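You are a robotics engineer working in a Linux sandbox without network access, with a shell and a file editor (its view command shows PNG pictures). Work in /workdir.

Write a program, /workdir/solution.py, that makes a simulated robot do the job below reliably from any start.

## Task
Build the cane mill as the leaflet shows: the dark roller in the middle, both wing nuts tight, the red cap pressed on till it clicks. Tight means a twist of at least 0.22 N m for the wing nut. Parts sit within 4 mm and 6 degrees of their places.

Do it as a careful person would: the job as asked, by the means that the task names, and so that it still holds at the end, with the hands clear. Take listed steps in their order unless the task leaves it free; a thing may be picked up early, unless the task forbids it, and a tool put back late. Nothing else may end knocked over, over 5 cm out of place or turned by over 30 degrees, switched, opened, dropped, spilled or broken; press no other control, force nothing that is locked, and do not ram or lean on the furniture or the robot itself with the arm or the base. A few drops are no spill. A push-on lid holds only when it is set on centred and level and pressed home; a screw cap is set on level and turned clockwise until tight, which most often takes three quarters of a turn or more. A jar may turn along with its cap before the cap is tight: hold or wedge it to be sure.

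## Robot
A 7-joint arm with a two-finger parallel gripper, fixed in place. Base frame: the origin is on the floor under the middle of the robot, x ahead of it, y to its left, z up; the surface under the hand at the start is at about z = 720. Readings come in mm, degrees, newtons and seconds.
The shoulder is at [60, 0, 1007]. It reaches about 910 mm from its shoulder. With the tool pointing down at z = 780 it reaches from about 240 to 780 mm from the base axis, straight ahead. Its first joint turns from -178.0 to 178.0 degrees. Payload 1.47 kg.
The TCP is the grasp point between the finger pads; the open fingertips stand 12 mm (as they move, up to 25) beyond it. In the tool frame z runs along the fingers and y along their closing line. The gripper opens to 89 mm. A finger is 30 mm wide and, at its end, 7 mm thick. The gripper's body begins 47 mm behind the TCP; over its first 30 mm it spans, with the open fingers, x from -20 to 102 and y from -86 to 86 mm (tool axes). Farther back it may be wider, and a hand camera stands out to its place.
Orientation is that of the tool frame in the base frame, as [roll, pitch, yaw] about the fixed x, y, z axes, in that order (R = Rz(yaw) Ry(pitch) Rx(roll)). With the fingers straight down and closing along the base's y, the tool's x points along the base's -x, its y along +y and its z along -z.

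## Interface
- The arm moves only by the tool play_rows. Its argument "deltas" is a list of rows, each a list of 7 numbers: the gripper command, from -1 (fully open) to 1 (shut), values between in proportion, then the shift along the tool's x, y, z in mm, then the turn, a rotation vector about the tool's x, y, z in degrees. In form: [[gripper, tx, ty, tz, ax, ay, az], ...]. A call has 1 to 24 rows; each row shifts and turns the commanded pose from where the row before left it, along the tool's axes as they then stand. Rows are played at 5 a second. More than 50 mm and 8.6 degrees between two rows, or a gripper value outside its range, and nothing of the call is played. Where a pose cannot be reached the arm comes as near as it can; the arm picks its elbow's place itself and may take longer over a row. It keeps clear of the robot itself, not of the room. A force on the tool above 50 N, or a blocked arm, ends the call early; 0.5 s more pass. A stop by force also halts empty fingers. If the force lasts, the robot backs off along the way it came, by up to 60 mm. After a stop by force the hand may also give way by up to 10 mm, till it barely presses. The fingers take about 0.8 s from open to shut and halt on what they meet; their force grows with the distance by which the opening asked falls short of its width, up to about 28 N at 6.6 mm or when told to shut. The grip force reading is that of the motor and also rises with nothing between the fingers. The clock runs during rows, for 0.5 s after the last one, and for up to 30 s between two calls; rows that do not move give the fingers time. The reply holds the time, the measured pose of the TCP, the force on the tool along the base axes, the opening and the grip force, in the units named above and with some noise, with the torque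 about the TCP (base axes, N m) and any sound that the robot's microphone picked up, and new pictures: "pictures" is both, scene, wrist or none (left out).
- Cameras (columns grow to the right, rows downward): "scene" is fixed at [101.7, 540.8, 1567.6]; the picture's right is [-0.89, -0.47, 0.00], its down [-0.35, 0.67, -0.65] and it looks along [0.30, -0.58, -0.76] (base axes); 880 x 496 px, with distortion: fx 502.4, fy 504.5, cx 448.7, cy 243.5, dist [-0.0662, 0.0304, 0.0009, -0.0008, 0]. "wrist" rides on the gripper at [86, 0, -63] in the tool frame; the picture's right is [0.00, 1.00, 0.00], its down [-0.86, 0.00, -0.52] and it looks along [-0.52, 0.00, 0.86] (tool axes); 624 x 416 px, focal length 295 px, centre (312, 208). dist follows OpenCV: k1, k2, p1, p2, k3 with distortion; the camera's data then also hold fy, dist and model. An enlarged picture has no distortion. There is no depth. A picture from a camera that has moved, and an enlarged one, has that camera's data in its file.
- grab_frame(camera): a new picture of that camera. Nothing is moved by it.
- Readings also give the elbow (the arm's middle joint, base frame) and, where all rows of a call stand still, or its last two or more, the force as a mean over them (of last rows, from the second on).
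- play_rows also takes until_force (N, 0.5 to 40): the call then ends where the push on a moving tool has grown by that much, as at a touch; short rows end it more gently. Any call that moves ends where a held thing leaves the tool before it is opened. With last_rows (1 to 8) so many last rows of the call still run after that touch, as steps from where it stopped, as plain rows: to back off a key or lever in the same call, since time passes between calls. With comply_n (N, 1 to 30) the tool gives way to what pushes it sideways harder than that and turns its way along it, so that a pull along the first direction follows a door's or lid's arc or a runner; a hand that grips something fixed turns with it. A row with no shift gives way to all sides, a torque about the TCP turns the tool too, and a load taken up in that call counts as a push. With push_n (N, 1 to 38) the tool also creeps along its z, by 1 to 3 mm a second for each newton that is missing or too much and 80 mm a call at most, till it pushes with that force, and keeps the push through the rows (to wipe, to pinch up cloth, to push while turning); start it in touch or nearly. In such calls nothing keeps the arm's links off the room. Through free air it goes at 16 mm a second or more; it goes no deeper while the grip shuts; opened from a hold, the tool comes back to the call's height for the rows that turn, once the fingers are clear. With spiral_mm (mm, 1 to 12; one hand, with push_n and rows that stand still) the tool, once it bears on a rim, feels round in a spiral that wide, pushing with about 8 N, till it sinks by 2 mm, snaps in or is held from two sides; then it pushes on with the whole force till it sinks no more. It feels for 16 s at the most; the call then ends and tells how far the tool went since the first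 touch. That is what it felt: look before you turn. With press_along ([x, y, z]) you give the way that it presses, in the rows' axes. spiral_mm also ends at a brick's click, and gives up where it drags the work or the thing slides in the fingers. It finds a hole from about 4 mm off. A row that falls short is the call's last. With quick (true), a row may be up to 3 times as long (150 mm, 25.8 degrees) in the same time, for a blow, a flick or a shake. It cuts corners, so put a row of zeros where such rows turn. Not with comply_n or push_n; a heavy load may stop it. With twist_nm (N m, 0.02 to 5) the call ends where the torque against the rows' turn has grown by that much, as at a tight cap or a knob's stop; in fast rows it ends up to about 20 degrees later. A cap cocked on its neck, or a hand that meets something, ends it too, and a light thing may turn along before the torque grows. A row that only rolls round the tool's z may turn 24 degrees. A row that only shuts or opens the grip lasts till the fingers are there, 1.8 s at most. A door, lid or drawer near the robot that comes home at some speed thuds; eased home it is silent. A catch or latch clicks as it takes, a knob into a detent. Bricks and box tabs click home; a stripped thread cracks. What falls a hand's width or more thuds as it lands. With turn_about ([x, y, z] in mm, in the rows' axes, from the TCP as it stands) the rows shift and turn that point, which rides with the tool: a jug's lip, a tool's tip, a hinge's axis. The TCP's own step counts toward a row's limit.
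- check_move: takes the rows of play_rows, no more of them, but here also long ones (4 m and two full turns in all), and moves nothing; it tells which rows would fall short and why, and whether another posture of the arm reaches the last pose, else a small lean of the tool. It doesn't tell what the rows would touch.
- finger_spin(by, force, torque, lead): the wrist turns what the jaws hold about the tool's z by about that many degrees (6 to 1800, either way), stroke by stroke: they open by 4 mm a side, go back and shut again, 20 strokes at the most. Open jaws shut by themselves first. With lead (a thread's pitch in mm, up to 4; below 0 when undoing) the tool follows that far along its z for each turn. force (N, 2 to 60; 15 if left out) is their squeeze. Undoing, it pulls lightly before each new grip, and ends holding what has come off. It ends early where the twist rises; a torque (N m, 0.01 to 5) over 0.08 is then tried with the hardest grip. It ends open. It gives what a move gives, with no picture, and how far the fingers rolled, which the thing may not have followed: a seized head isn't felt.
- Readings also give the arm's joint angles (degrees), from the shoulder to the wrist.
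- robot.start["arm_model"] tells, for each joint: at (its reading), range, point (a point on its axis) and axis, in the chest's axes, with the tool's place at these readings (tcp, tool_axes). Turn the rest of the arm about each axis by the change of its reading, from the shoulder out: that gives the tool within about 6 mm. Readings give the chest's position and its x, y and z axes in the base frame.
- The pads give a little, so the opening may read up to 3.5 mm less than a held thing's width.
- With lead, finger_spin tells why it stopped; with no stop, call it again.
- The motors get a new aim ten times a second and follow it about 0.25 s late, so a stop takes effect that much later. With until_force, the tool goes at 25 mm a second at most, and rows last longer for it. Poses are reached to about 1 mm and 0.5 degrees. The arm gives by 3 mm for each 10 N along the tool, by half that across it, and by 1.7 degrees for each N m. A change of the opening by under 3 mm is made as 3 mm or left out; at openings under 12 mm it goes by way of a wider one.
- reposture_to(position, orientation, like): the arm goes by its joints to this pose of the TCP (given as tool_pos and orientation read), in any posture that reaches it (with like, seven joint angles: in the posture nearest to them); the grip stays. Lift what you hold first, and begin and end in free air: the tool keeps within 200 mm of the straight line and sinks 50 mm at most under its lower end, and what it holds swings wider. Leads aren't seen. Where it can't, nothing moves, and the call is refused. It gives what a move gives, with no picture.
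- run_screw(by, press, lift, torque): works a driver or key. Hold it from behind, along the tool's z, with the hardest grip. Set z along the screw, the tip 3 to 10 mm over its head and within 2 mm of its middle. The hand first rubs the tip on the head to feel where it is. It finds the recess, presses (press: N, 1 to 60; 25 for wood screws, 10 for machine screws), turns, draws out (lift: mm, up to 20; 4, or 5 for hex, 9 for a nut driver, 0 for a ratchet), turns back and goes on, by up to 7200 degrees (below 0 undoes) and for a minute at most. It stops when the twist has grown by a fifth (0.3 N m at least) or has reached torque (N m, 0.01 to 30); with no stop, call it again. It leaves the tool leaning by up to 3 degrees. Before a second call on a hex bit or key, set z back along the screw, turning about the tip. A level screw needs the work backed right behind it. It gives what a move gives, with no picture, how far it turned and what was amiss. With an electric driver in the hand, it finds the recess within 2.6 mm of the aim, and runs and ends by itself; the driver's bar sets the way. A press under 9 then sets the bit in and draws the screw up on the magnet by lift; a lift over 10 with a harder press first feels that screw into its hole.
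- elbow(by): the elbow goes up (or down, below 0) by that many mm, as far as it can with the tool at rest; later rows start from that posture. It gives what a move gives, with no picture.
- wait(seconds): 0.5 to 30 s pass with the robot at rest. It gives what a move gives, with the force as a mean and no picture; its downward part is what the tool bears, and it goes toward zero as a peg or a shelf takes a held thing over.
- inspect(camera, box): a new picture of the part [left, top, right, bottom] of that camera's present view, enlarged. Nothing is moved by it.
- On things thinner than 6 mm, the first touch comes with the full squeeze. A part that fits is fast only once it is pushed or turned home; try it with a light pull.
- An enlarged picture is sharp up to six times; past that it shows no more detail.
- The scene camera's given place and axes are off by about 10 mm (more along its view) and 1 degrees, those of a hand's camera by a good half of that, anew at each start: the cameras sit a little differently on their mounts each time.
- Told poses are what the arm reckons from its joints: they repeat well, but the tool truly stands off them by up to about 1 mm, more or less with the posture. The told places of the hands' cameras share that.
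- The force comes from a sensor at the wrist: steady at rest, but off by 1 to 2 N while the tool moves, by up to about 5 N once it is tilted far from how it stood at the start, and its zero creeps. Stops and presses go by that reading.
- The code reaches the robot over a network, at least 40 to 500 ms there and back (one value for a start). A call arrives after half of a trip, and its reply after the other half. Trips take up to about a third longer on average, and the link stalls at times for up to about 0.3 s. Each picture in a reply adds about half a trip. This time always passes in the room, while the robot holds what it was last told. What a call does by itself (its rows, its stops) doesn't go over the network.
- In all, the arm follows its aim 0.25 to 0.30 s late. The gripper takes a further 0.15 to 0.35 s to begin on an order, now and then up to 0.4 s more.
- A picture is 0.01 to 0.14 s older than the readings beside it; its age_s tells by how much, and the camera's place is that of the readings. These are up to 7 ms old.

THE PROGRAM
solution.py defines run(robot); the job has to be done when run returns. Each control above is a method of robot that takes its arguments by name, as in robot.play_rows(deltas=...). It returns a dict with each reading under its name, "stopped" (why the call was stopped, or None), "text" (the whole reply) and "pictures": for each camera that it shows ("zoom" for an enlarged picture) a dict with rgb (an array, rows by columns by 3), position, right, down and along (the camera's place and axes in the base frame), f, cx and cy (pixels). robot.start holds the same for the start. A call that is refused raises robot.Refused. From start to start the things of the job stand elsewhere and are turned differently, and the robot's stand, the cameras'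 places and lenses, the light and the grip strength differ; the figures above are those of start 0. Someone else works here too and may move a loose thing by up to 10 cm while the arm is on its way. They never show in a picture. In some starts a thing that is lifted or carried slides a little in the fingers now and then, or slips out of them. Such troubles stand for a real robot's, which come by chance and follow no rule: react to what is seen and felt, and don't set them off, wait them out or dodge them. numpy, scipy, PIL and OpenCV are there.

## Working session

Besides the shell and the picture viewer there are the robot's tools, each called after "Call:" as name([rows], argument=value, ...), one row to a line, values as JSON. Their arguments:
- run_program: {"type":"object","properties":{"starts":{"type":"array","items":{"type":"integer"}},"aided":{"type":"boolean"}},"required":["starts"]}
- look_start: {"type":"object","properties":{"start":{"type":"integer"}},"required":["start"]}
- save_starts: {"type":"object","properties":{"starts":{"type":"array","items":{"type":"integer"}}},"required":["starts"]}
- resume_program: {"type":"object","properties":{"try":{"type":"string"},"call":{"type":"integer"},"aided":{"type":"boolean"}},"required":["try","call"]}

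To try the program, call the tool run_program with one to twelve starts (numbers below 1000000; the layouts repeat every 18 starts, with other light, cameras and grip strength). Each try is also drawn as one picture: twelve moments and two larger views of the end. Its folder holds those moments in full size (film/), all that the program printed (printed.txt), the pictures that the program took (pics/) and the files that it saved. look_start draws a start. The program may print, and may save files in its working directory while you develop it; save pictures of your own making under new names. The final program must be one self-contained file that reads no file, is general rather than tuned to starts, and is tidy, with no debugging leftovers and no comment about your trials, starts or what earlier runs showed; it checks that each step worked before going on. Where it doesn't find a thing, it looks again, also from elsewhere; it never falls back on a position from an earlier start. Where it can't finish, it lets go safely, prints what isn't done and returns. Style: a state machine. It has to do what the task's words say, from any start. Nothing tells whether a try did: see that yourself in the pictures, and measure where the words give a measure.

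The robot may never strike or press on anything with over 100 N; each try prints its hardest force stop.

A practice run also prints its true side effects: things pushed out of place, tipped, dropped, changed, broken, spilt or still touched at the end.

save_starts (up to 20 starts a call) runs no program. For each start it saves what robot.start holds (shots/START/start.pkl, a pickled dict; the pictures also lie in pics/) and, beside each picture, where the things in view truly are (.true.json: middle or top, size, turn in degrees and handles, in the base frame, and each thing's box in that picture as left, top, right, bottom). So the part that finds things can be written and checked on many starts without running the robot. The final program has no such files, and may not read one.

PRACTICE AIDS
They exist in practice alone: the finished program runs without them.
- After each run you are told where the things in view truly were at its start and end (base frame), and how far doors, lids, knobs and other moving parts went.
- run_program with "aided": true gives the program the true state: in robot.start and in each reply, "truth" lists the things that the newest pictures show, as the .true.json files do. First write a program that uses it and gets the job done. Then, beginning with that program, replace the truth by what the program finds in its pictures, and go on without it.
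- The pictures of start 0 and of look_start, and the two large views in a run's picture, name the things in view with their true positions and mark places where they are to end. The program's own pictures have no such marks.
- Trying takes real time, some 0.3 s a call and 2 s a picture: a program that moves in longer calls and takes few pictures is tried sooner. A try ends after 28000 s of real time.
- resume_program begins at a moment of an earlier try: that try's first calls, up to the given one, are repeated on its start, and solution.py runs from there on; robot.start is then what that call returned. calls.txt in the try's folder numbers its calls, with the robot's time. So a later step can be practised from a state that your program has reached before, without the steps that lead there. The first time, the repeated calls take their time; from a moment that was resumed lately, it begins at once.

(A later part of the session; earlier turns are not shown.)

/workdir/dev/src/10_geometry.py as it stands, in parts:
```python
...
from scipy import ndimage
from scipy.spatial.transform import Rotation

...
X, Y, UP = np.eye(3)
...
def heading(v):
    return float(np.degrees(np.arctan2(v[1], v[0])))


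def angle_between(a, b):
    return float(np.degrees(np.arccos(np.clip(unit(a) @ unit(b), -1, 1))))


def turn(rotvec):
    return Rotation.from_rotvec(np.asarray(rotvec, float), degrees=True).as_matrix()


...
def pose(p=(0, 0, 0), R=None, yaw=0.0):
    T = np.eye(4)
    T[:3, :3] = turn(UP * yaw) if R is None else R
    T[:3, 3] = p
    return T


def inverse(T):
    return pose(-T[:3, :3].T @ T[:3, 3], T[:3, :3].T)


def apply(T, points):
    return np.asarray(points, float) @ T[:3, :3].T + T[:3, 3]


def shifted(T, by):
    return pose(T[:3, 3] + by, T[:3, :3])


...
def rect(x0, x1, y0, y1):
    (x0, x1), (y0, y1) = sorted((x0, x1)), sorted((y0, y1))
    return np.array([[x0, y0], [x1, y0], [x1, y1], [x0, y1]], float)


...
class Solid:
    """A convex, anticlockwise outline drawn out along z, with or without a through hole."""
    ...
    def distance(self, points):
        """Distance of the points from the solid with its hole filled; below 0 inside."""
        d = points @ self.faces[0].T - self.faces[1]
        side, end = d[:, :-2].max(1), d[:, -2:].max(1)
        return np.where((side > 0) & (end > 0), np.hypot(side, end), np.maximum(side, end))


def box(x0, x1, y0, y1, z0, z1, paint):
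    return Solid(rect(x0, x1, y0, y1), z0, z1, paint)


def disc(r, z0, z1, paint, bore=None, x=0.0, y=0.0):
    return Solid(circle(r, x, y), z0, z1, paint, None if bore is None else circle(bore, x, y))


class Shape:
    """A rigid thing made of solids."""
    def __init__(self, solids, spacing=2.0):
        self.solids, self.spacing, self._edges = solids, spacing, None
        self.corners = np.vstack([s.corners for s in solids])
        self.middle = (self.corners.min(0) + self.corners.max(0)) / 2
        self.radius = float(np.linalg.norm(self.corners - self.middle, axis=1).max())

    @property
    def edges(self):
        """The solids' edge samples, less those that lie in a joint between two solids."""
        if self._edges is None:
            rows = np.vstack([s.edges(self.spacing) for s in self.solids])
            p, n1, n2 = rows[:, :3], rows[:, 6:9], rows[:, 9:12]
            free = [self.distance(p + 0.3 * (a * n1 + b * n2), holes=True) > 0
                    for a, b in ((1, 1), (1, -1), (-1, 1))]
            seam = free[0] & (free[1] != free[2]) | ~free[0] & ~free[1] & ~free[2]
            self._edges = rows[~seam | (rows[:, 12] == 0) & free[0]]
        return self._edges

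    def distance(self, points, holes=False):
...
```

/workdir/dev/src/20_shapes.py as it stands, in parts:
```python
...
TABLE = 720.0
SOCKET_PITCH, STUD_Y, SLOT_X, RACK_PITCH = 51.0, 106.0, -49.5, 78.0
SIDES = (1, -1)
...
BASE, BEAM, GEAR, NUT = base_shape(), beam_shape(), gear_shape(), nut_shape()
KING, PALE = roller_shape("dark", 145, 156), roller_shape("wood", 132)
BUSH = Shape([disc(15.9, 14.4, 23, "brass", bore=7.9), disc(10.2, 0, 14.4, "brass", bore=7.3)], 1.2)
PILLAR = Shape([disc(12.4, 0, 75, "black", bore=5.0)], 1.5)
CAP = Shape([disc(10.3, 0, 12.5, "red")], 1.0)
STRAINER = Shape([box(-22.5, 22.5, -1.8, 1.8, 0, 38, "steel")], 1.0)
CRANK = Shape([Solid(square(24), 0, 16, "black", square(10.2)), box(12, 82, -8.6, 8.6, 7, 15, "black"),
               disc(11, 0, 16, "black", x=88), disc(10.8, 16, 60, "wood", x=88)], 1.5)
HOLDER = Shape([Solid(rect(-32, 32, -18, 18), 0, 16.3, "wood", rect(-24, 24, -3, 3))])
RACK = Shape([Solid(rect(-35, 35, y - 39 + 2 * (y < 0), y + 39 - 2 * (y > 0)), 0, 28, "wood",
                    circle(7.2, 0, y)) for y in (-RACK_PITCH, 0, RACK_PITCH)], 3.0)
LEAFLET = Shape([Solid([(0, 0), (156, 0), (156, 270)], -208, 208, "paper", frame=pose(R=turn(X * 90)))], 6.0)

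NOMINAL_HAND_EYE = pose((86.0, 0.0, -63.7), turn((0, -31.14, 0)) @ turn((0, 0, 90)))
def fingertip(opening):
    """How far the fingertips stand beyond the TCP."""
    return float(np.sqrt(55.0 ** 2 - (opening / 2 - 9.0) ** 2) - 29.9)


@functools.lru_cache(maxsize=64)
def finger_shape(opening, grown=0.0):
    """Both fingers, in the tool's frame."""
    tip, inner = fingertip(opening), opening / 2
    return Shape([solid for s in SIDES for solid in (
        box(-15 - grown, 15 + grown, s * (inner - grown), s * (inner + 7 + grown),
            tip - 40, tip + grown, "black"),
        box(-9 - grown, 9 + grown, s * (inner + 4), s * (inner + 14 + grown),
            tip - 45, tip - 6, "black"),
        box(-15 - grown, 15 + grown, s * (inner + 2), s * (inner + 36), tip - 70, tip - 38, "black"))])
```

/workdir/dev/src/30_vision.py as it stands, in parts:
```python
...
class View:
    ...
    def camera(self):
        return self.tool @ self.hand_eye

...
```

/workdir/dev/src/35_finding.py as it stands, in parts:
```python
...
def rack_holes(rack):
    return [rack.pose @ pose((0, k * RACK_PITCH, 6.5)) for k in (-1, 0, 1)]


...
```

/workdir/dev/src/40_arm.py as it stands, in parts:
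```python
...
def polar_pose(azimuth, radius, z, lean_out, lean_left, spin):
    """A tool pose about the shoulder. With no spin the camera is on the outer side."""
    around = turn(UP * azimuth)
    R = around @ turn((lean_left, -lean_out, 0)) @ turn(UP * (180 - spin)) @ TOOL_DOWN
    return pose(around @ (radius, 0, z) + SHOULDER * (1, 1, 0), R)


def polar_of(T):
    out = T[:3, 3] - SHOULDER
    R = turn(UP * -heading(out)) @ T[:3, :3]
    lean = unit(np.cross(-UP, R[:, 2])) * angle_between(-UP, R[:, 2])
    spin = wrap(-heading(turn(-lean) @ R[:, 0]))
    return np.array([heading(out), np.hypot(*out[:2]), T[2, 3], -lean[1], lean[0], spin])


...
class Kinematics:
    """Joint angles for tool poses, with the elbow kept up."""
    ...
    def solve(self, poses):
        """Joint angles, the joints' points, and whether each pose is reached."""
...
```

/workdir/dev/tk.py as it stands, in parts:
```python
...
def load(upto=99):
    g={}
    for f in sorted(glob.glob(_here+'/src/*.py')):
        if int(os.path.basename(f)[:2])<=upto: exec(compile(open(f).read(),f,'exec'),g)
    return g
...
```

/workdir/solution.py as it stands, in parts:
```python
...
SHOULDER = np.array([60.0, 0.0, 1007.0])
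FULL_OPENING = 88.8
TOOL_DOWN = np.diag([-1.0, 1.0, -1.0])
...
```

```bash
cd /workdir; cat dev/build.py dev/tk.py dev/findtest.py dev/exp/survey1.py dev/showv.py; ls runs shots dev/survey; cat shots/0/pics/000_scene.true.json | head -c 3000
```

```text
# usage: build.py [upto] [extra files...]  -> /workdir/solution.py
import sys,glob,os
here=os.path.dirname(os.path.abspath(__file__))
upto=int(sys.argv[1]) if len(sys.argv)>1 else 99
s=''.join(open(f).read() for f in sorted(glob.glob(here+'/src/*.py')) if int(os.path.basename(f)[:2])<=upto)
for f in sys.argv[2:]: s+='\n'+open(f).read()
s=s.rstrip()+'\n'
compile(s,'solution.py','exec')
open('/workdir/solution.py','w').write(s); print(len(s.splitlines()),'lines')
# dev toolkit: loads the source pieces
import glob,os,pickle,sys,time
_here=os.path.dirname(os.path.abspath(__file__))
def load(upto=99):
    g={}
    for f in sorted(glob.glob(_here+'/src/*.py')):
        if int(os.path.basename(f)[:2])<=upto: exec(compile(open(f).read(),f,'exec'),g)
    return g
def draw(g,view,items,up=1,others=(),col=(0,255,0)):
    import numpy as np,cv2
    im=view.rgb.copy()
    if up!=1: im=cv2.resize(im,None,fx=up,fy=up,interpolation=cv2.INTER_CUBIC)
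    for sh,T in items:
        p,d=view.outline(sh,T,[o for o in others if o[0] is not sh],most=100000)
        for u in (view.project(g['apply'](T,p))+.5)*up-.5:
            cv2.circle(im,(int(round(u[0]*16)),int(round(u[1]*16))),10,col,-1,cv2.LINE_AA,4)
    return im
def mont(ims,cols=3,out='/tmp/a.png',labels=None):
    from PIL import Image,ImageDraw
    w=max(i.shape[1] for i in ims);h=max(i.shape[0] for i in ims)
    W=Image.new('RGB',(w*cols,h*((len(ims)+cols-1)//cols)))
    for j,i in enumerate(ims):
        im=Image.fromarray(i)
        if labels: ImageDraw.Draw(im).text((3,3),str(labels[j]),fill=(0,255,255))
        W.paste(im,((j%cols)*w,(j//cols)*h))
    W.save(out)
import sys; sys.path.insert(0,'/workdir/dev')
import tk,pickle,json,time; G=tk.load(40); globals().update(G)
np.set_printoptions(precision=1,suppress=True,linewidth=150)
NAMES={'pale roller':'pale roller','brass bush':'bush','black pillar':'pillar','dark king roller':'dark roller','red head beam':'head beam','yellow gear':'gear','mill crank':'crank','juice strainer':'strainer','wing nut':'wing nut'}
def truth(s):
    out={}
    for c in('scene','wrist'):
        for t in json.load(open(f'/workdir/shots/{s}/pics/000_{c}.true.json'))['things']: out[(t['name'],tuple(t['centre']))]=t
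    return list(out.values())
def one(s):
    V=pickle.load(open(f'survey/{s}.pkl','rb'))
    W=[View(v['pic'],NOMINAL_HAND_EYE,88.8) for i,v in enumerate(V)]
    log=[]; G['DEBUG']=lambda *a:log.append(a)
    t=time.time(); hue=table_hue(W); F=Finder(W,hue)
    mill=F.find(MILL,1,least=0.2)[0]; vs=F.best_views(BASE,mill.pose,8)
    for r in(10,3):
        he,mill.pose,sup=calibrate(vs,mill.pose,r)
        for v in W: v.hand_eye=he
    F=Finder(W,hue,[mill]); lf=F.find(SHEET,1,least=.2)[0]; LF=inverse(mill.pose)@lf.pose; ls=max(l[1] for l in log if l[0] is SHEET)
    for k in(STAND,BLOCK,*PARTS): F.find(k,k.count,None if k in(KINGS,PALES) else k.rests[:1])
    out=f'== {s} t={time.time()-t:.0f} he {he[:3,3]-NOMINAL_HAND_EYE[:3,3]} sup {sup:.2f} mill {mill.pose[:3,3]} leaflet {LF[:2,3]} {heading(LF[:3,0]):.1f} {ls:.2f}\n'
    tr=truth(s%18)
    if len(S)==1:
        for l in log: out+=f'{l[0].name} {l[1]:.2f} {l[3]:.2f} {l[4].middle} {l[5:]}\n'
    for k in (STAND,BLOCK,*PARTS):
        L=[l for l in log if l[0] is k]; tk_=[l for l in L if l[5]]; rej=[l for l in L if not l[5] and not l[6]]
        errs=[min([np.linalg.norm(th.middle-t['centre']) for th in F.known if th.kind is k]+[999]) for t in tr if NAMES[t['name']]==k.name]
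        flag=len(tk_)!=k.count or max(errs+[0])>8 or min([l[1] for l in tk_]+[1])<.68 or max([l[1] for l in rej]+[0])>.5
        if flag or VERB: out+=f"   {k.name} {len(tk_)}/{k.count} err {max(errs+[0]):.1f} took "+' '.join(f'{l[2]:.2f}/{l[3]:.2f}'+(f'@{l[4].tilt:.0f}' if l[4].tilt>1 else '') for l in tk_)+' rej '+' '.join(f'{l[2]:.2f}/{l[3]:.2f}@{l[4].tilt:.0f}{l[4].middle[:2].round()}' for l in rej[:1])+'\n'
    pickle.dump((he,[(t.kind.name,t.pose) for t in F.known],F.table),open(f'survey/found{s}.pkl','wb'))
    return out
if __name__=='__main__':
    S=[int(a) for a in sys.argv[1:]]; VERB=len(S)<3
    import multiprocessing as mp
    cv2.setNumThreads(1)
    with mp.Pool(2) as p:
        for o in p.imap(one,S): print(o,end='',flush=True)
import pickle,time
def run(robot):
    t0=time.time()
    arm=Arm(robot); out=[]
    p=polar_of(arm.tool); p[2]=1150; arm.move(polar_pose(*p))
    for k,az in enumerate((-56,-28,0,28,56)):
        T=polar_pose(az,500,1150,33,0,0)
        if k==0: arm.reposture(T)
        else: arm.follow(round_about(arm.tool,T),rest=2)
        for w in (None,(0,0,324,216),(300,0,624,216),(0,150,324,366),(300,150,624,366)):
            r=robot.grab_frame(camera='wrist') if w is None else robot.inspect(camera='wrist',box=list(w))
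            out.append(dict(name=f'{az} {w}',pic=r['pictures']['wrist' if w is None else 'zoom'],tool=arm.tool,width=arm.opening))
    pickle.dump(out,open('views.pkl','wb'))
    print(arm.reply['clock'],time.time()-t0,arm.reply['joint angles'],arm.miss(T))
import sys,pickle
from PIL import Image,ImageDraw
V=pickle.load(open(sys.argv[1],'rb')); cols=int(sys.argv[2]); ids=[int(i) for i in sys.argv[3:]]
w,h=624,416
W=Image.new('RGB',(w*cols,h*((len(ids)+cols-1)//cols)))
for j,i in enumerate(ids):
    im=Image.fromarray(V[i]['pic']['rgb']); ImageDraw.Draw(im).text((3,3),f"{i} {V[i]['name']}",fill=(255,255,0))
    W.paste(im,((j%cols)*w,(j//cols)*h))
W.save('/tmp/a.png')
dev/survey:
0.pkl
1.pkl
10.pkl
11.pkl
12.pkl
13.pkl
14.pkl
15.pkl
16.pkl
17.pkl
2.pkl
3.pkl
4.pkl
5.pkl
6.pkl
7.pkl
8.pkl
9.pkl
found0.pkl
found1.pkl
found10.pkl
found11.pkl
found12.pkl
found13.pkl
found14.pkl
found15.pkl
found16.pkl
found17.pkl
found2.pkl
found3.pkl
found4.pkl
found5.pkl
found6.pkl
found7.pkl
found8.pkl
found9.pkl

runs:
002_start0
003_start2
004_start0
005_start0
006_start0
007_start0
008_start0
009_start0
009_start1
009_start2
009_start3
009_start4
009_start5
010_start10
010_start11
010_start12
010_start13
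010_start14
010_start15
010_start16
010_start17
010_start6
010_start7
010_start8
010_start9

shots:
0
1
10
11
12
13
14
15
16
17
2
3
4
5
6
7
8
9
{"time_s": 0.0, "things": [{"name": "pale roller", "centre": [516.0, 271.0, 786.0], "size": [48.0, 48.0, 132.0], "yaw": 123.0, "tilt": 0, "foot_top_z": [720.0, 852.0], "box": [298, 327, 333, 374]}, {"name": "brass bush", "centre": [480.0, 371.0, 731.0], "size": [32.0, 32.0, 23.0], "yaw": 58.0, "tilt": 0, "foot_top_z": [720.0, 743.0], "box": [291, 409, 311, 430]}, {"name": "brass bush", "centre": [491.0, 115.0, 731.0], "size": [32.0, 32.0, 23.0], "yaw": 29.0, "tilt": 0, "foot_top_z": [720.0, 743.0], "box": [371, 296, 388, 313]}, {"name": "brass bush", "centre": [407.0, 152.0, 731.0], "size": [32.0, 32.0, 23.0], "yaw": 77.0, "tilt": 0, "foot_top_z": [720.0, 743.0], "box": [397, 328, 415, 346]}, {"name": "black pillar", "centre": [373.0, -313.0, 757.0], "size": [25.0, 25.0, 75.0], "yaw": 19.0, "tilt": 0, "foot_top_z": [720.0, 795.0], "box": [514, 167, 527, 199]}, {"name": "brass bush", "centre": [347.0, 184.0, 731.0], "size": [32.0, 32.0, 23.0], "yaw": -88.0, "tilt": 0, "foot_top_z": [720.0, 743.0], "box": [417, 355, 434, 374]}, {"name": "brass bush", "centre": [466.0, 187.0, 731.0], "size": [32.0, 32.0, 23.0], "yaw": 78.0, "tilt": 0, "foot_top_z": [720.0, 743.0], "box": [360, 329, 378, 348]}, {"name": "brass bush", "centre": [411.0, 220.0, 731.0], "size": [32.0, 32.0, 23.0], "yaw": -63.0, "tilt": 0, "foot_top_z": [720.0, 743.0], "box": [375, 355, 394, 375]}, {"name": "dark king roller", "centre": [695.0, 15.0, 798.0], "size": [48.0, 48.0, 156.0], "yaw": -158.0, "tilt": 0, "foot_top_z": [720.0, 876.0], "box": [309, 187, 336, 242]}, {"name": "red head beam", "centre": [459.0, -288.0, 726.0], "size": [242.0, 42.0, 12.0], "yaw": -99.0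, "tilt": 0, "foot_top_z": [720.0, 732.0], "box": [450, 159, 512, 220]}, {"name": "yellow gear", "centre": [683.0, -197.0, 731.0], "size": [58.0, 58.0, 22.0], "yaw": 127.0, "tilt": 0, "foot_top_z": [720.0, 742.0], "box": [371, 172, 395, 192]}, {"name": "yellow gear", "centre": [366.0, -419.0, 731.0], "size": [58.0, 58.0, 22.0], "yaw": -114.0, "tilt": 0, "foot_top_z": [720.0, 742.0], "box": [526, 159, 549, 177]}, {"name": "black pillar", "centre": [552.0, -520.0, 757.0], "size": [25.0, 25.0, 75.0], "yaw": -103.0, "tilt": 0, "foot_top_z": [720.0, 795.0], "box": [483, 101, 493, 130]}, {"name": "yellow gear", "centre": [467.0, -525.0, 731.0], "size": [58.0, 58.0, 22.0], "yaw": 37.0, "tilt": 0, "foot_top_z": [720.0, 742.0], "box": [506, 126, 527, 142]}, {"name": "mill crank", "centre": [344.0, -206.0, 751.0], "size": [111.0, 24.0, 62.0], "yaw": 36.0, "tilt": 0, "foot_top_z": [720.0, 782.0], "box": [488, 209, 538, 234]}, {"name": "juice strainer", "centre": [440.0, 26.0, 744.0], "size": [45.0, 4.0, 38.0], "yaw": -116.0, "tilt": 0, "foot_top_z": [725.0, 763.0], "box": [414, 268, 433, 288]}]}
```

View /workdir/start0/pics/000_scene.png

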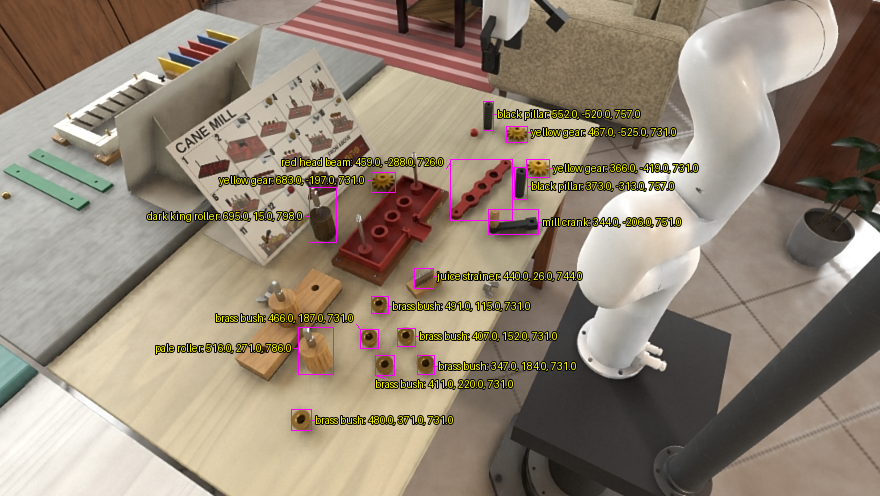

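View /workdir/start0/pics/000_wrist.png

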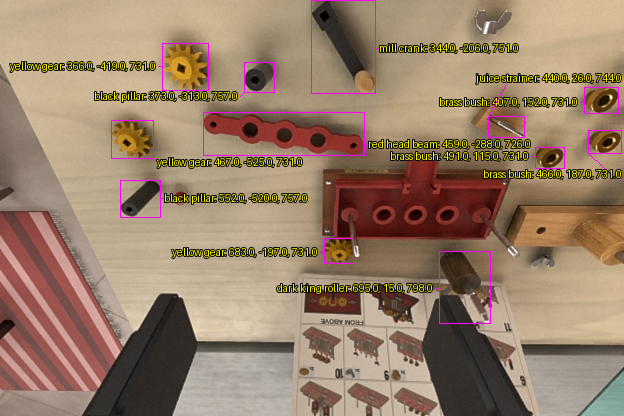

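```bash
cd /workdir/dev; python - <<'E'
import re
p='src/10_geometry.py'; s=open(p).read()
s=s.replace('''        self.solids, self.spacing, self._edges = solids, spacing, None
        self.corners = np.vstack([s.corners for s in solids])
        self.middle = (self.corners.min(0) + self.corners.max(0)) / 2
        self.radius = float(np.linalg.norm(self.corners - self.middle, axis=1).max())

    @property
    def edges(self):
        """The solids' edge samples, less those that lie in a joint between two solids."""
        if self._edges is None:
            rows = np.vstack([s.edges(self.spacing) for s in self.solids])
            p, n1, n2 = rows[:, :3], rows[:, 6:9], rows[:, 9:12]
            free = [self.distance(p + 0.3 * (a * n1 + b * n2), holes=True) > 0
                    for a, b in ((1, 1), (1, -1), (-1, 1))]
            seam = free[0] & (free[1] != free[2]) | ~free[0] & ~free[1] & ~free[2]
            self._edges = rows[~seam | (rows[:, 12] == 0) & free[0]]
        return self._edges
''','''        self.solids, self.spacing = solids, spacing
        self.corners = np.vstack([s.corners for s in solids])
        self.middle = (self.corners.min(0) + self.corners.max(0)) / 2
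        self.radius = float(np.linalg.norm(self.corners - self.middle, axis=1).max())

    @functools.cached_property
    def edges(self):
        """The solids' edge samples, less those that lie in a joint between two solids."""
        rows = np.vstack([s.edges(self.spacing) for s in self.solids])
        p, n1, n2 = rows[:, :3], rows[:, 6:9], rows[:, 9:12]
        free = [self.distance(p + 0.3 * (a * n1 + b * n2), holes=True) > 0
                for a, b in ((1, 1), (1, -1), (-1, 1))]
        seam = free[0] & (free[1] != free[2]) | ~free[0] & ~free[1] & ~free[2]
        return rows[~seam | (rows[:, 12] == 0) & free[0]]

    @functools.cached_property
    def samples(self):
        """Points a few mm apart on the edges."""
        points = self.edges[:, :3]
        return points[np.unique(np.round(points / 3.5), axis=0, return_index=True)[1]]

    def nearest(self, points, most):
        """The least distance of the points from the shape, counted up to most."""
        half = np.ptp(self.corners, axis=0) / 2
        points = points[np.all(np.abs(points - self.middle) < half + most, axis=1)]
        return min(most, self.distance(points).min()) if len(points) else most
''')
s=s.rstrip()+'''


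def gap(a, b, most):
    """The distance between two bodies, each a (shape, pose), counted up to most."""
    (first, second), T = (a[0], b[0]), inverse(b[1]) @ a[1]
    if np.linalg.norm(apply(T, first.middle) - second.middle) > first.radius + second.radius + most:
        return most
    return min(second.nearest(apply(T, first.samples), most),
               first.nearest(apply(inverse(T), second.samples), most))


def heights(body):
    """The lowest and the highest level of a body."""
    z = apply(body[1], body[0].corners)[:, 2]
    return z.min(), z.max()


'''
open(p,'w').write(s)

p='src/20_shapes.py'; s=open(p).read()
s=s.replace('''LEAFLET = Shape([Solid([(0, 0), (156, 0), (156, 270)], -208, 208, "paper", frame=pose(R=turn(X * 90)))], 6.0)
''','''LEAFLET = Shape([Solid(rect(0, 302, -208, 208), -3, 0, "paper", frame=pose((0, 0, 8), turn(Y * -60)))], 6.0)
ROBOT_COLUMN = Shape([disc(70, 500, 1090, "paper", x=60)], 10.0)
''')
s=s.rstrip()+'''


@functools.lru_cache(maxsize=64)
def hand_shape(opening):
    """The hand behind the fingers: knuckles, palm, body and camera."""
    inner = opening / 2
    knuckles = [box(-8, 8, s * (inner + 2), s * max(inner + 42, 56), -100, fingertip(opening) - 60, "black")
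                for s in SIDES]
    return Shape(knuckles + [box(*limits, "black") for limits in (
        (-20, 20, -50, 50, -80, -47), (-38, 38, -50, 50, -160, -80), (-52, -27, -17, 17, -120, -80),
        (72, 106, -16, 16, -85, -50), (30, 85, -8, 8, -115, -70))], 4.0)


'''
open(p,'w').write(s)
E
cat > src/25_kinds.py <<'E'
@dataclass(frozen=True)
class Grip:
    """Where the pads can take a part: round a point, closing along the part's x or y."""
    at: tuple
    width: float
    bites: tuple            # how far the fingertips may reach past that point, best first
    across: tuple = (0, 1, 0)
    round: bool = False     # whether they may close along any other level line, too


@dataclass(frozen=True, eq=False)
class Kind:
    name: str
    shape: Shape
    count: int = 1
    period: int = 0         # the turn about its z after which it is the same; 0 if it is round
    rests: tuple = (0,)     # how it may lie, as turns about its x; the usual way first
    grips: tuple = ()       # the first is the one to build it in with


@dataclass(eq=False)
class Thing:
    kind: Kind
    pose: np.ndarray
    built_in: bool = False

    @property
    def body(self):
        return self.kind.shape, self.pose

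    @property
    def middle(self):
        return apply(self.pose, self.kind.shape.middle)

    @property
    def tilt(self):
        return angle_between(self.pose[:3, 2], UP)


def roller_kind(name, shape, count):
    return Kind(name, shape, count, 90, (0, 90, 75, 60, 45),
                (Grip((0, 0, 122), 9.6, (11,)), Grip((0, 0, 60), 48, (12, 7), round=True)))


MILL = Kind("base", BASE, period=360)
STAND, SHEET = Kind("rack", RACK, period=180), Kind("leaflet", LEAFLET, period=360)
BLOCK = Kind("strainer holder", HOLDER, period=180)
STRAINERS = Kind("strainer", STRAINER, 1, 180, (0, 90),
                 (Grip((0, 0, 32), 3.6, (8,)), Grip((0, 0, 30), 45, (5, 1), (1, 0, 0))))
BUSHES = Kind("bush", BUSH, 6, 0, (0, 180, 90, 68), (Grip((0, 0, 18.7), 31.8, (8, 2.8), round=True),))
KINGS, PALES = roller_kind("dark roller", KING, 1), roller_kind("pale roller", PALE, 2)
PILLARS = Kind("pillar", PILLAR, 2, 0, (0, 90), (Grip((0, 0, 60), 24.8, (12, 6), round=True),))
BEAMS = Kind("head beam", BEAM, 1, 180, (0,), (Grip((0, 0, 6), 42, (4,)),
                                               *(Grip((s * 51, 0, 6), 42, (4,), round=True) for s in SIDES)))
NUTS = Kind("wing nut", NUT, 2, 180, (90, 0, 180),
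            (Grip((0, 0, 19), 5, (4.5,)), Grip((0, 0, 19), 43, (7, 5), (1, 0, 0))))
GEARS = Kind("gear", GEAR, 3, 90, (0, 180),
             (Grip((0, 0, 17), 26.8, (4,), round=True), Grip((0, 0, 7), 57.4, (5, 3))))
CRANKS = Kind("crank", CRANK, 1, 360, (0, 90, -90),
              (Grip((0, 0, 8), 24, (5.5,)), Grip((88, 0, 40), 21.6, (10, 5), round=True)))
CAPS = Kind("red cap", CAP, 1, 0, (0, 90, 180), (Grip((0, 0, 7), 20.6, (4,), round=True),))
PARTS = (GEARS, BEAMS, CRANKS, PILLARS, KINGS, PALES, BUSHES, CAPS, STRAINERS, NUTS)


def resting(shape, R, x=0.0, y=0.0, level=TABLE):
    """The pose of a shape that rests on a level, turned by R, with its middle over x, y."""
    middle = R @ shape.middle
    return pose((x - middle[0], y - middle[1], level - (shape.corners @ R[2]).min()), R)


@dataclass(frozen=True, eq=False)
class Step:
    """A step of the leaflet."""
    name: str
    kind: Kind
    place: np.ndarray       # in the base's frame
    entries: tuple          # the heights over its place at which the part meets a rim or a tip
    on_shaft: bool = False  # whether it goes over a roller's shaft


def leaflet_steps():
    rows = (("middle", 0), ("left", 1), ("right", -1))

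    def at(row, z):
        """Neighbouring gears mesh when their squares differ by half a tooth."""
        return pose((0, row * SOCKET_PITCH, z), yaw=15 * abs(row))

    return [
        Step("strainer", STRAINERS, pose((SLOT_X, 0, 25), yaw=90), (21,)),
        *(Step(f"{n} lower bush", BUSHES, at(k, 29.6), (14.4,)) for n, k in rows),
        *(Step(f"{n} roller", PALES if k else KINGS, at(k, 31), (22,)) for n, k in rows),
        *(Step(f"{n} pillar", PILLARS, pose((0, k * STUD_Y, 44)), (98,)) for n, k in rows[1:]),
        Step("head beam", BEAMS, pose((0, 0, 119), yaw=90), (68, 23)),
        *(Step(f"{n} upper bush", BUSHES, at(k, 116.6), (46.4, 21.4, 14.4) if k else (70.4, 59.4, 21.4, 14.4),
               on_shaft=True) for n, k in rows),
        *(Step(f"{n} wing nut", NUTS, pose((0, k * STUD_Y, 131)), (11,)) for n, k in rows[1:]),
        *(Step(f"{n} gear", GEARS, at(k, 139.5), (23.5, 11.6) if k else (47.5, 36.5), on_shaft=True)
          for n, k in rows),
        Step("crank", CRANKS, pose((0, 0, 161.5), yaw=180), (25.5, 14.5), on_shaft=True),
        Step("red cap", CAPS, pose((0, 0, 177.5)), (9.5,), on_shaft=True),
    ]


E
cat > src/45_planning.py <<'E'
# --------------------------------------------------------------------------------------
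# Planning: where the hand fits, and how to hold a part
# --------------------------------------------------------------------------------------

HOVER = 90.0            # the hand comes straight down on a part from this height
STEEPEST = 61.0         # the most that the tool may lean


@dataclass(eq=False)
class Hold:
    """A way to hold a part: the tool's pose in the part's frame."""
    grip: Grip
    tool: np.ndarray
    cost: float
    straight: bool          # fit to build the part in with


@dataclass(eq=False)
class Plan:
    """Take a thing with the tool at pick, and let go of it with the tool at drop."""
    thing: Thing
    hold: Hold
    pick: np.ndarray
    opening: float
    drop: np.ndarray
    cost: float


@functools.lru_cache(maxsize=None)
def holds(kind):
    found = []
    tilts = [0, 180] + [s * t for s in SIDES for t in (10, 20, 33, 45, 57, 70, 80, 90, 105, 123, 135, 150)]
    for rank, grip in enumerate(kind.grips):
        down = np.c_[np.cross(grip.across, -UP), grip.across, -UP]
        phases = range(0, kind.period or 1, 15 if grip.round else 180)
        for phase, tilt, bite, side in itertools.product(phases, tilts, grip.bites, (0, 5, -5, 9, -9)):
            if side == 0 or tilt % 90:
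                tool = (pose(grip.at, turn(UP * phase) @ down @ turn(Y * tilt))
                        @ pose((side, 0, bite - fingertip(grip.width))))
                cost = 2 * rank + 0.4 * (grip.bites[0] - bite) + 0.15 * abs(side)
                found.append(Hold(grip, tool, cost, rank == 0 and tilt == 0))
    return sorted(found, key=lambda hold: hold.cost)


def copies(T, period):
    """The poses that come to the same for a thing with this period."""
    return [T @ pose(yaw=yaw) for yaw in range(0, 360, period or 15)]


def lean(tool):
    return angle_between(tool[:3, 2], -UP)


class World:
    """The things on the table, and the room that they leave for the arm."""

    def __init__(self, kinematics):
        self.kinematics, self.things, self.table = kinematics, [], None

    def all(self, kind):
        return [t for t in self.things if t.kind is kind]

    def loose(self, kind=None):
        return [t for t in self.things if t.kind.grips and not t.built_in and kind in (None, t.kind)]

    def without(self, *things):
        return [t for t in self.things if t not in things]

    @staticmethod
    def clearance(body, things, most):
        return min([most] + [gap(body, t.body, most) for t in things])

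    def arm_fits(self, tools):
        """Whether the tool reaches each pose with the wrist and forearm clear of everything."""
        _, joints, reached = self.kinematics.solve(tools)
        for k in np.flatnonzero(reached):
            elbow, wrist = joints[k, 3], joints[k, 5]
            line = np.r_[np.linspace(elbow, wrist, 12), np.linspace(wrist, apply(tools[k], UP * -190), 5)]
            reached[k] = line[:, 2].min() > TABLE + 75 and all(
                t.kind.shape.nearest(apply(inverse(t.pose), line), 75) >= 75 for t in self.things)
        return reached

    def crowding(self, tool, openings, part, things):
        """A cost for how tight it is for the hand round a part (a body); None if it does not fit."""
        fixed = [t for t in things if t.built_in or t.kind is MILL]
        loose = [t for t in things if t not in fixed]
        cost = 0.0
        for opening in openings:
            fingers, hand = (finger_shape(opening), tool), (hand_shape(opening), tool)
            if heights(fingers)[0] < TABLE + 1.2 or heights(hand)[0] < TABLE + 6:
                return None
            for body, near, least, ample in ((fingers, fixed, 0.8, 4), (fingers, loose, 1.5, 8),
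                                             (hand, things, 4, 20)):
                room = self.clearance(body, near, ample)
                if room < least:
                    return None
                cost += 2 * (1 - room / ample) ** 2
        hand, fingers = (hand_shape(max(openings)), tool), (finger_shape(max(openings)), tool)
        if gap(hand, part, 4) < 4 or gap(fingers, part, 1) < 1 or gap(hand, (ROBOT_COLUMN, pose()), 30) < 30:
            return None
        return cost

    def best_pose(self, kind, hold, places, things, plays, rise, budget):
        """The cheapest (cost, tool, opening) for a hold on a part at one of the places, or None."""
        tools = np.array(places) @ hold.tool
        leans = np.degrees(np.arccos(np.clip(-tools[:, 2, 2], -1, 1)))
        usable = np.flatnonzero((leans < STEEPEST) & (0.06 * leans < budget))
        costs = {k: 0.06 * leans[k] + (polar_of(tools[k])[5] / 150) ** 4 for k in usable}
        best = None
        for k in sorted(costs, key=costs.get):
            for rank, play in enumerate(plays):
                openings = hold.grip.width, min(hold.grip.width + 2 * play, FULL_OPENING)
                if costs[k] + rank >= budget:
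                    break
                tight = self.crowding(tools[k], openings, (kind.shape, places[k]), things)
                if tight is not None and costs[k] + rank + tight < budget:
                    if not self.arm_fits([tools[k], shifted(tools[k], UP * rise)]).all():
                        break
                    budget = costs[k] + rank + tight - 0.05
                    best = budget + 0.05, tools[k], openings[1]
        return best

    def transfer(self, thing, places, rise=HOVER, straight=False, budget=30.0):
        """The cheapest plan that takes a thing to one of the places, or None."""
        kind, others, best = thing.kind, self.without(thing), None
        sources = copies(thing.pose, kind.period)
        turning = 0.06 * abs(thing.tilt - angle_between(places[0][:3, 2], UP))
        for hold in holds(kind):
            if hold.cost + turning >= budget:
                break
            if straight and not hold.straight or not any(lean(T @ hold.tool) < STEEPEST for T in places):
                continue
            pick = self.best_pose(kind, hold, sources, others, (8, 4), HOVER, budget - hold.cost)
            drop = pick and self.best_pose(kind, hold, places, others, (3,), rise, budget - hold.cost - pick[0])
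            if drop:
                best = Plan(thing, hold, pick[1], pick[2], drop[1], hold.cost + pick[0] + drop[0])
                budget = best.cost - 0.2
        return best

    def free_spots(self, thing, most=3):
        """Places on the table with much room round them, well within reach."""
        spots = np.array([polar_pose(azimuth, radius, TABLE, 0, 0, 0)[:3, 3]
                          for azimuth in range(-66, 67, 3) for radius in range(330, 620, 20)])
        inside = np.array([cv2.pointPolygonTest(np.float32(self.table), tuple(s[:2]), True) for s in spots])
        room = np.min([cKDTree(apply(t.pose, t.kind.shape.samples)[:, :2]).query(spots[:, :2])[0]
                       for t in self.without(thing)], axis=0)
        score = np.minimum(np.minimum(room, inside), 140) - 0.02 * np.linalg.norm(spots - thing.middle, axis=1)
        score[np.minimum(room, inside - 20) < thing.kind.shape.radius / 2 + 25] = -np.inf
        chosen = []
        while len(chosen) < most and np.isfinite(score.max()):
            chosen.append(spots[score.argmax()])
            score[np.linalg.norm(spots - chosen[-1], axis=1) < 120] = -np.inf
        return chosen

    def standing_places(self, thing):
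        """Groups of upright poses for a thing: in a free hole of the rack, or on a free spot."""
        groups = []
        if thing.kind in (KINGS, PALES):
            holes = [T for rack in self.all(STAND) for T in rack_holes(rack)]
            groups = [[P for T in holes for P in copies(T, 0) if self.clearance(
                (thing.kind.shape, T), self.without(thing, *self.all(STAND)), 10) >= 10]]
        groups += [copies(resting(thing.kind.shape, np.eye(3), *spot[:2]), 0) for spot in self.free_spots(thing)]
        return [g for g in groups if g]

    def stand_up(self, thing):
        """A plan that sets a thing upright where it is easy to take."""
        for places in self.standing_places(thing):
            plan = self.transfer(thing, [shifted(T, UP * DROP.get(thing.kind, 0)) for T in places])
            if plan:
                return plan
        return None

    def lay_over(self, thing):
        """A plan that lays a thing on its side, with its top toward the robot, on a free spot."""
        for spot in self.free_spots(thing):
            yaws = heading(spot - SHOULDER) - 90 + np.array([0, 20, -20])
            places = [T for yaw in yaws for T in copies(resting(
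                thing.kind.shape, turn(UP * yaw) @ turn(X * 90), *spot[:2], TABLE + 1), thing.kind.period)]
            plan = self.transfer(thing, places)
            if plan:
                return plan
        return None


DROP = {NUTS: 2.0}
E
sed -i 's/^from scipy.spatial.transform import Rotation/from scipy.spatial import cKDTree\nfrom scipy.spatial.transform import Rotation/' src/10_geometry.py
cat > plantest.py <<'E'
import sys; sys.path.insert(0,'/workdir/dev')
import tk,pickle,json,time; G=tk.load(45); globals().update(G)
np.set_printoptions(precision=0,suppress=True,linewidth=150)
KINDS={k.name:k for k in (MILL,STAND,SHEET,BLOCK,*PARTS)}
def desc(p):
    h=p.hold; t=h.tool
    return f'g{p.thing.kind.grips.index(h.grip)} hc{h.cost:.1f} c{p.cost:.1f} lean {lean(p.pick):.0f}/{lean(p.drop):.0f} spin {polar_of(p.pick)[5]:.0f}/{polar_of(p.drop)[5]:.0f}'
def one(s):
    he,L,table=pickle.load(open(f'survey/found{s}.pkl','rb'))
    st=pickle.load(open(f'/workdir/shots/{s}/start.pkl','rb'))
    w=World(Kinematics(st)); w.table=table
    w.things=[Thing(KINDS[n],T) for n,T in L if n!='leaflet']; mill=w.all(MILL)[0]
    if s!=9: w.things.append(Thing(SHEET,mill.pose@pose((165,-30,0))))
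    out=f'== {s}\n'; t0=time.time()
    for step in leaflet_steps():
        goal=mill.pose@step.place; places=copies(goal,0 if step.kind is NUTS else step.kind.period)
        for n in range(4):
            t1=time.time(); C=w.loose(step.kind)
            if not C: out+=f'  {step.name}: none\n'; break
            P=[p for p in (w.transfer(t,places,step.entries[0]+15,True) for t in C) if p]
            if P:
                p=min(P,key=lambda p:p.cost)
                if VERB or p.cost>5: out+=f'  {step.name}: {desc(p)} {time.time()-t1:.1f}s\n'
                p.thing.pose=p.drop@inverse(p.hold.tool); p.thing.built_in=True; break
            p=next((p for f in (w.stand_up,w.lay_over) for t in C if (p:=f(t))),None)
            if not p:
                out+=f'  {step.name}: NO PLAN {[(t.middle,round(t.tilt)) for t in C]} {time.time()-t1:.1f}s\n'; C[0].pose=goal; C[0].built_in=True; break
            new=p.drop@inverse(p.hold.tool)
            if VERB or step.kind is not NUTS or time.time()-t1>20 or new[2,2]<.9: out+=f'  {step.name}: stage {p.thing.middle[:2]}@{p.thing.tilt:.0f} -> {new[:3,3]}@{angle_between(new[:3,2],UP):.0f} {desc(p)} {time.time()-t1:.1f}s\n'
            p.thing.pose=shifted(new,-UP*DROP.get(step.kind,0))
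    return out+f'  t={time.time()-t0:.0f}\n'
if __name__=='__main__':
    S=[int(a) for a in sys.argv[1:]]; VERB=len(S)<2
    import multiprocessing as mp
    with mp.Pool(2) as p:
        for o in p.imap(one,S): print(o,end='',flush=True)
E
export OMP_NUM_THREADS=1 OPENBLAS_NUM_THREADS=1; timeout 500 python plantest.py 0
```

```text
== 0
  strainer: g0 hc0.0 c0.1 lean 0/0 spin -59/80 0.7s
  middle lower bush: g0 hc2.1 c3.3 lean 0/0 spin -0/6 2.6s
  left lower bush: g0 hc2.1 c4.3 lean 0/0 spin 4/57 1.8s
  right lower bush: g0 hc2.1 c4.3 lean 0/0 spin -7/46 1.1s
  middle roller: g0 hc0.0 c0.0 lean 0/0 spin -19/-9 0.1s
  left roller: g0 hc0.0 c0.1 lean 0/0 spin 3/72 0.1s
  right roller: g0 hc0.0 c0.0 lean 0/0 spin 24/61 0.0s
  left pillar: g0 hc0.0 c0.3 lean 0/0 spin 1/-57 1.3s
  right pillar: stage [ 554. -522.]@0 -> [ 572. -332.  720.]@0 g0 hc0.0 c1.2 lean 10/10 spin 4/-3 1.8s
  right pillar: g0 hc0.0 c0.2 lean 0/0 spin -3/40 0.1s
  head beam: g0 hc0.0 c2.4 lean 0/0 spin 63/81 0.3s
  middle upper bush: g0 hc2.1 c3.5 lean 0/0 spin 0/6 1.2s
  left upper bush: g0 hc2.1 c3.4 lean 0/0 spin -1/42 0.7s
  right upper bush: g0 hc2.1 c3.4 lean 0/0 spin -7/31 0.4s
  left wing nut: stage [318. -24.]@90 -> [443. 221. 730.]@90 g1 hc3.5 c5.4 lean 15/15 spin -1/0 2.0s
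  left wing nut: stage [432. 215.]@90 -> [443. 221. 730.]@90 g1 hc2.0 c2.0 lean 0/0 spin 0/0 1.3s
  left wing nut: stage [432. 215.]@90 -> [443. 221. 730.]@90 g1 hc2.0 c2.0 lean 0/0 spin 0/0 1.2s
  left wing nut: stage [432. 215.]@90 -> [443. 221. 730.]@90 g1 hc2.0 c2.0 lean 0/0 spin 0/0 1.2s
  right wing nut: stage [432. 215.]@90 -> [443. 221. 730.]@90 g1 hc2.0 c2.0 lean 0/0 spin 0/0 1.2s
  right wing nut: stage [432. 215.]@90 -> [443. 221. 730.]@90 g1 hc2.0 c2.0 lean 0/0 spin 0/0 1.2s
  right wing nut: stage [432. 215.]@90 -> [443. 221. 730.]@90 g1 hc2.0 c2.0 lean 0/0 spin 0/0 1.2s
  right wing nut: stage [432. 215.]@90 -> [443. 221. 730.]@90 g1 hc2.0 c2.0 lean 0/0 spin 0/0 1.1s
  middle gear: g0 hc0.0 c0.0 lean 0/0 spin -29/-9 0.2s
  left gear: g0 hc0.0 c0.1 lean 0/0 spin -30/72 0.1s
  right gear: g0 hc0.0 c0.0 lean 0/0 spin 35/61 0.1s
  crank: g0 hc0.0 c0.6 lean 0/0 spin 101/-9 0.4s
  red cap: g0 hc0.0 c0.2 lean 0/0 spin 1/6 0.3s
  t=24
```

```bash
cd /workdir/dev; export OMP_NUM_THREADS=1 OPENBLAS_NUM_THREADS=1; cat > /tmp/d.py <<'E'
import sys; sys.path.insert(0,'/workdir/dev')
from plantest import *
he,L,table=pickle.load(open(f'survey/found0.pkl','rb'))
st=pickle.load(open(f'/workdir/shots/0/start.pkl','rb'))
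w=World(Kinematics(st)); w.table=table
print(st['arm_model']['range'])
t=Thing(NUTS,resting(NUT,turn(UP*-60)@turn(X*90),443,221)); w.things=[t,Thing(MILL,pose((580,-80,720)))]
print(t.pose[:3,3],t.pose[:3,2]*100)
P=[shifted(T,UP*2) for T in w.standing_places(t)[0]]
n=0
for h in holds(NUTS):
    for T in copies(t.pose,180):
        tool=T@h.tool
        if lean(tool)<61 and lean(P[0]@h.tool)<61 and h.grip.width>10:
            op=(43,59)
            lo=min(heights((finger_shape(o),tool))[0] for o in op)-720
            lo2=min(heights((finger_shape(o),P[0]@h.tool))[0] for o in op)-720
            if lo>0 : print(round(h.cost,2),round(lean(tool)),round(lo,1),round(lo2,1),w.crowding(tool,op,(NUT,T),[]),w.arm_fits([tool]),w.crowding(P[0]@h.tool,op,(NUT,P[0]),[]))
E
python /tmp/d.py
```

```text
[[-175.0, 175.0], [-116.0, 118.0], [-175.0, 175.0], [-3.0, 181.0], [-175.0, 175.0], [-95.0, 178.0], [-175.0, 175.0]]
[454. 227. 729.] [-87. -50.   0.]
3.35 57 0.5 2.1 None [False] 0.0
3.35 45 0.1 -0.9 None [False] None
3.35 33 0.2 -2.9 None [False] None
3.35 57 0.5 2.1 None [ True] 0.0
3.35 45 0.1 -0.9 None [ True] None
3.35 33 0.2 -2.9 None [ True] None
4.15 57 1.5 3.7 None [False] 0.0
4.15 45 1.5 0.5 None [False] None
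4.15 33 1.8 -1.9 0.0 [False] None
4.15 57 1.5 3.7 0.0 [ True] 0.0
4.15 45 1.5 0.5 0.0 [ True] None
4.15 33 1.8 -1.9 0.0 [ True] None
```

```bash
cd /workdir/dev; export OMP_NUM_THREADS=1 OPENBLAS_NUM_THREADS=1; cat > /tmp/d.py <<'E'
import sys; sys.path.insert(0,'/workdir/dev')
from plantest import *
st=pickle.load(open(f'/workdir/shots/0/start.pkl','rb'))
K=Kinematics(st)
for lean_,z in ((57,750),(57,840),(33,750),(45,770)):
  print('lean',lean_,'z',z)
  for r in (330,400,470,540,610,680):
    T=[]
    for d in range(0,181,30):   # direction the tool points: 0 = outward
        R=turn(UP*d)@turn(Y*-lean_)@turn(UP*180)@TOOL_DOWN
        if lean_==33: R=R@turn(UP*180)
        T.append(pose((60+r,0,z),R))
    q,_,ok=K.solve(T)
    print(r,' '.join((f'[{a[3]:3.0f} {a[4]:4.0f} {a[5]:4.0f} {a[6]:4.0f}]' if o else '        -         ') for a,o in zip(q,ok)))
E
python /tmp/d.py
```

```text
lean 57 z 750
330         -                  -                  -          [137   53   66 -163] [121   32   78 -164]         -                  -         
400         -                  -          [142   86   56 -162] [125   55   69 -157] [105   33   84 -159]         -                  -         
470 [151    0  -74    0]         -          [130   86   55 -156] [110   55   71 -151] [ 86   34   90 -153] [ 60   18  109 -163]         -         
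540 [139    0  -63    0] [129  128   40 -162] [117   84   54 -148] [ 94   55   74 -143] [ 59   36  100 -145]         -                  -         
610 [126    0  -53   -0] [114  123   35 -154] [102   81   54 -140] [ 73   54   79 -135]         -                  -                  -         
680 [110    0  -42   -0] [ 98  116   30 -144] [ 84   76   54 -130]         -                  -                  -                  -         
lean 57 z 840
330         -                  -          [159   73   61 -150] [140   49   75 -153] [122   31   88 -159]         -                  -         
400         -          [160  118   41 -152] [147   77   59 -147] [127   51   76 -148] [106   33   92 -154] [ 89   17  105 -165]         -         
470 [160    0  -60   -0] [147  120   38 -151] [135   79   57 -143] [113   53   77 -143] [ 88   35   97 -149] [ 62   19  116 -160]         -         
540 [147    0  -51   -0] [133  118   35 -147] [121   78   56 -137] [ 97   53   79 -137] [ 62   37  106 -141]         -                  -         
610 [133    0  -43   -0] [119  114   31 -140] [106   76   56 -130] [ 76   53   83 -129]         -                  -                  -         
680 [117    0  -35   -0] [103  106   28 -131] [ 88   72   56 -122] [ 41   53   91 -117]         -                  -                  -         
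lean 33 z 750
330         -          [159  123   20   28] [157   80   31   34] [148   50   43   30] [138   30   53   23] [130   14   60   12] [127    0   63    0]
400         -          [147  117   18   35] [145   76   31   41] [135   48   45   36] [123   29   58   27] [114   14   67   14] [110    0   70    0]
470         -          [135  107   16   47] [132   70   32   49] [121   45   48   43] [107   27   64   31] [ 95   13   75   17] [ 90    0   79    0]
540         -          [123   93   14   61] [118   63   34   58] [105   42   53   49] [ 87   26   71   36] [ 70   13   85   20] [ 63    0   91    0]
610 [122  -16  -12 -165] [111   76   14   78] [103   55   37   68] [ 85   38   59   56] [ 59   25   82   42]         -                  -         
680 [104  -17   -3 -165] [ 96   58   17   96] [ 84   47   42   78] [ 57   34   69   65]         -                  -                  -         
lean 45 z 770
330         -          [166  124   34 -161] [157   81   45 -154] [144   51   57 -155] [130   31   68 -160]         -                  -         
400 [167    0  -60    0] [153  124   31 -157] [145   81   44 -149] [131   51   59 -150] [115   31   73 -156]         -                  -         
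470 [155    0  -49   -0] [140  121   28 -151] [133   79   44 -143] [117   50   61 -144] [ 97   31   79 -151] [ 80   15   93 -163]         -         
540 [142    0  -40   -0] [126  115   24 -143] [119   75   44 -135] [100   48   65 -137] [ 75   31   87 -145] [ 42   16  109 -158]         -         
610 [128    0  -31    0] [112  105   22 -132] [104   69   45 -126] [ 80   46   70 -130]         -                  -                  -         
680 [111   -0  -22    0] [ 97   91   20 -117] [ 85   63   47 -116] [ 49   44   79 -119]         -                  -                  -         
```

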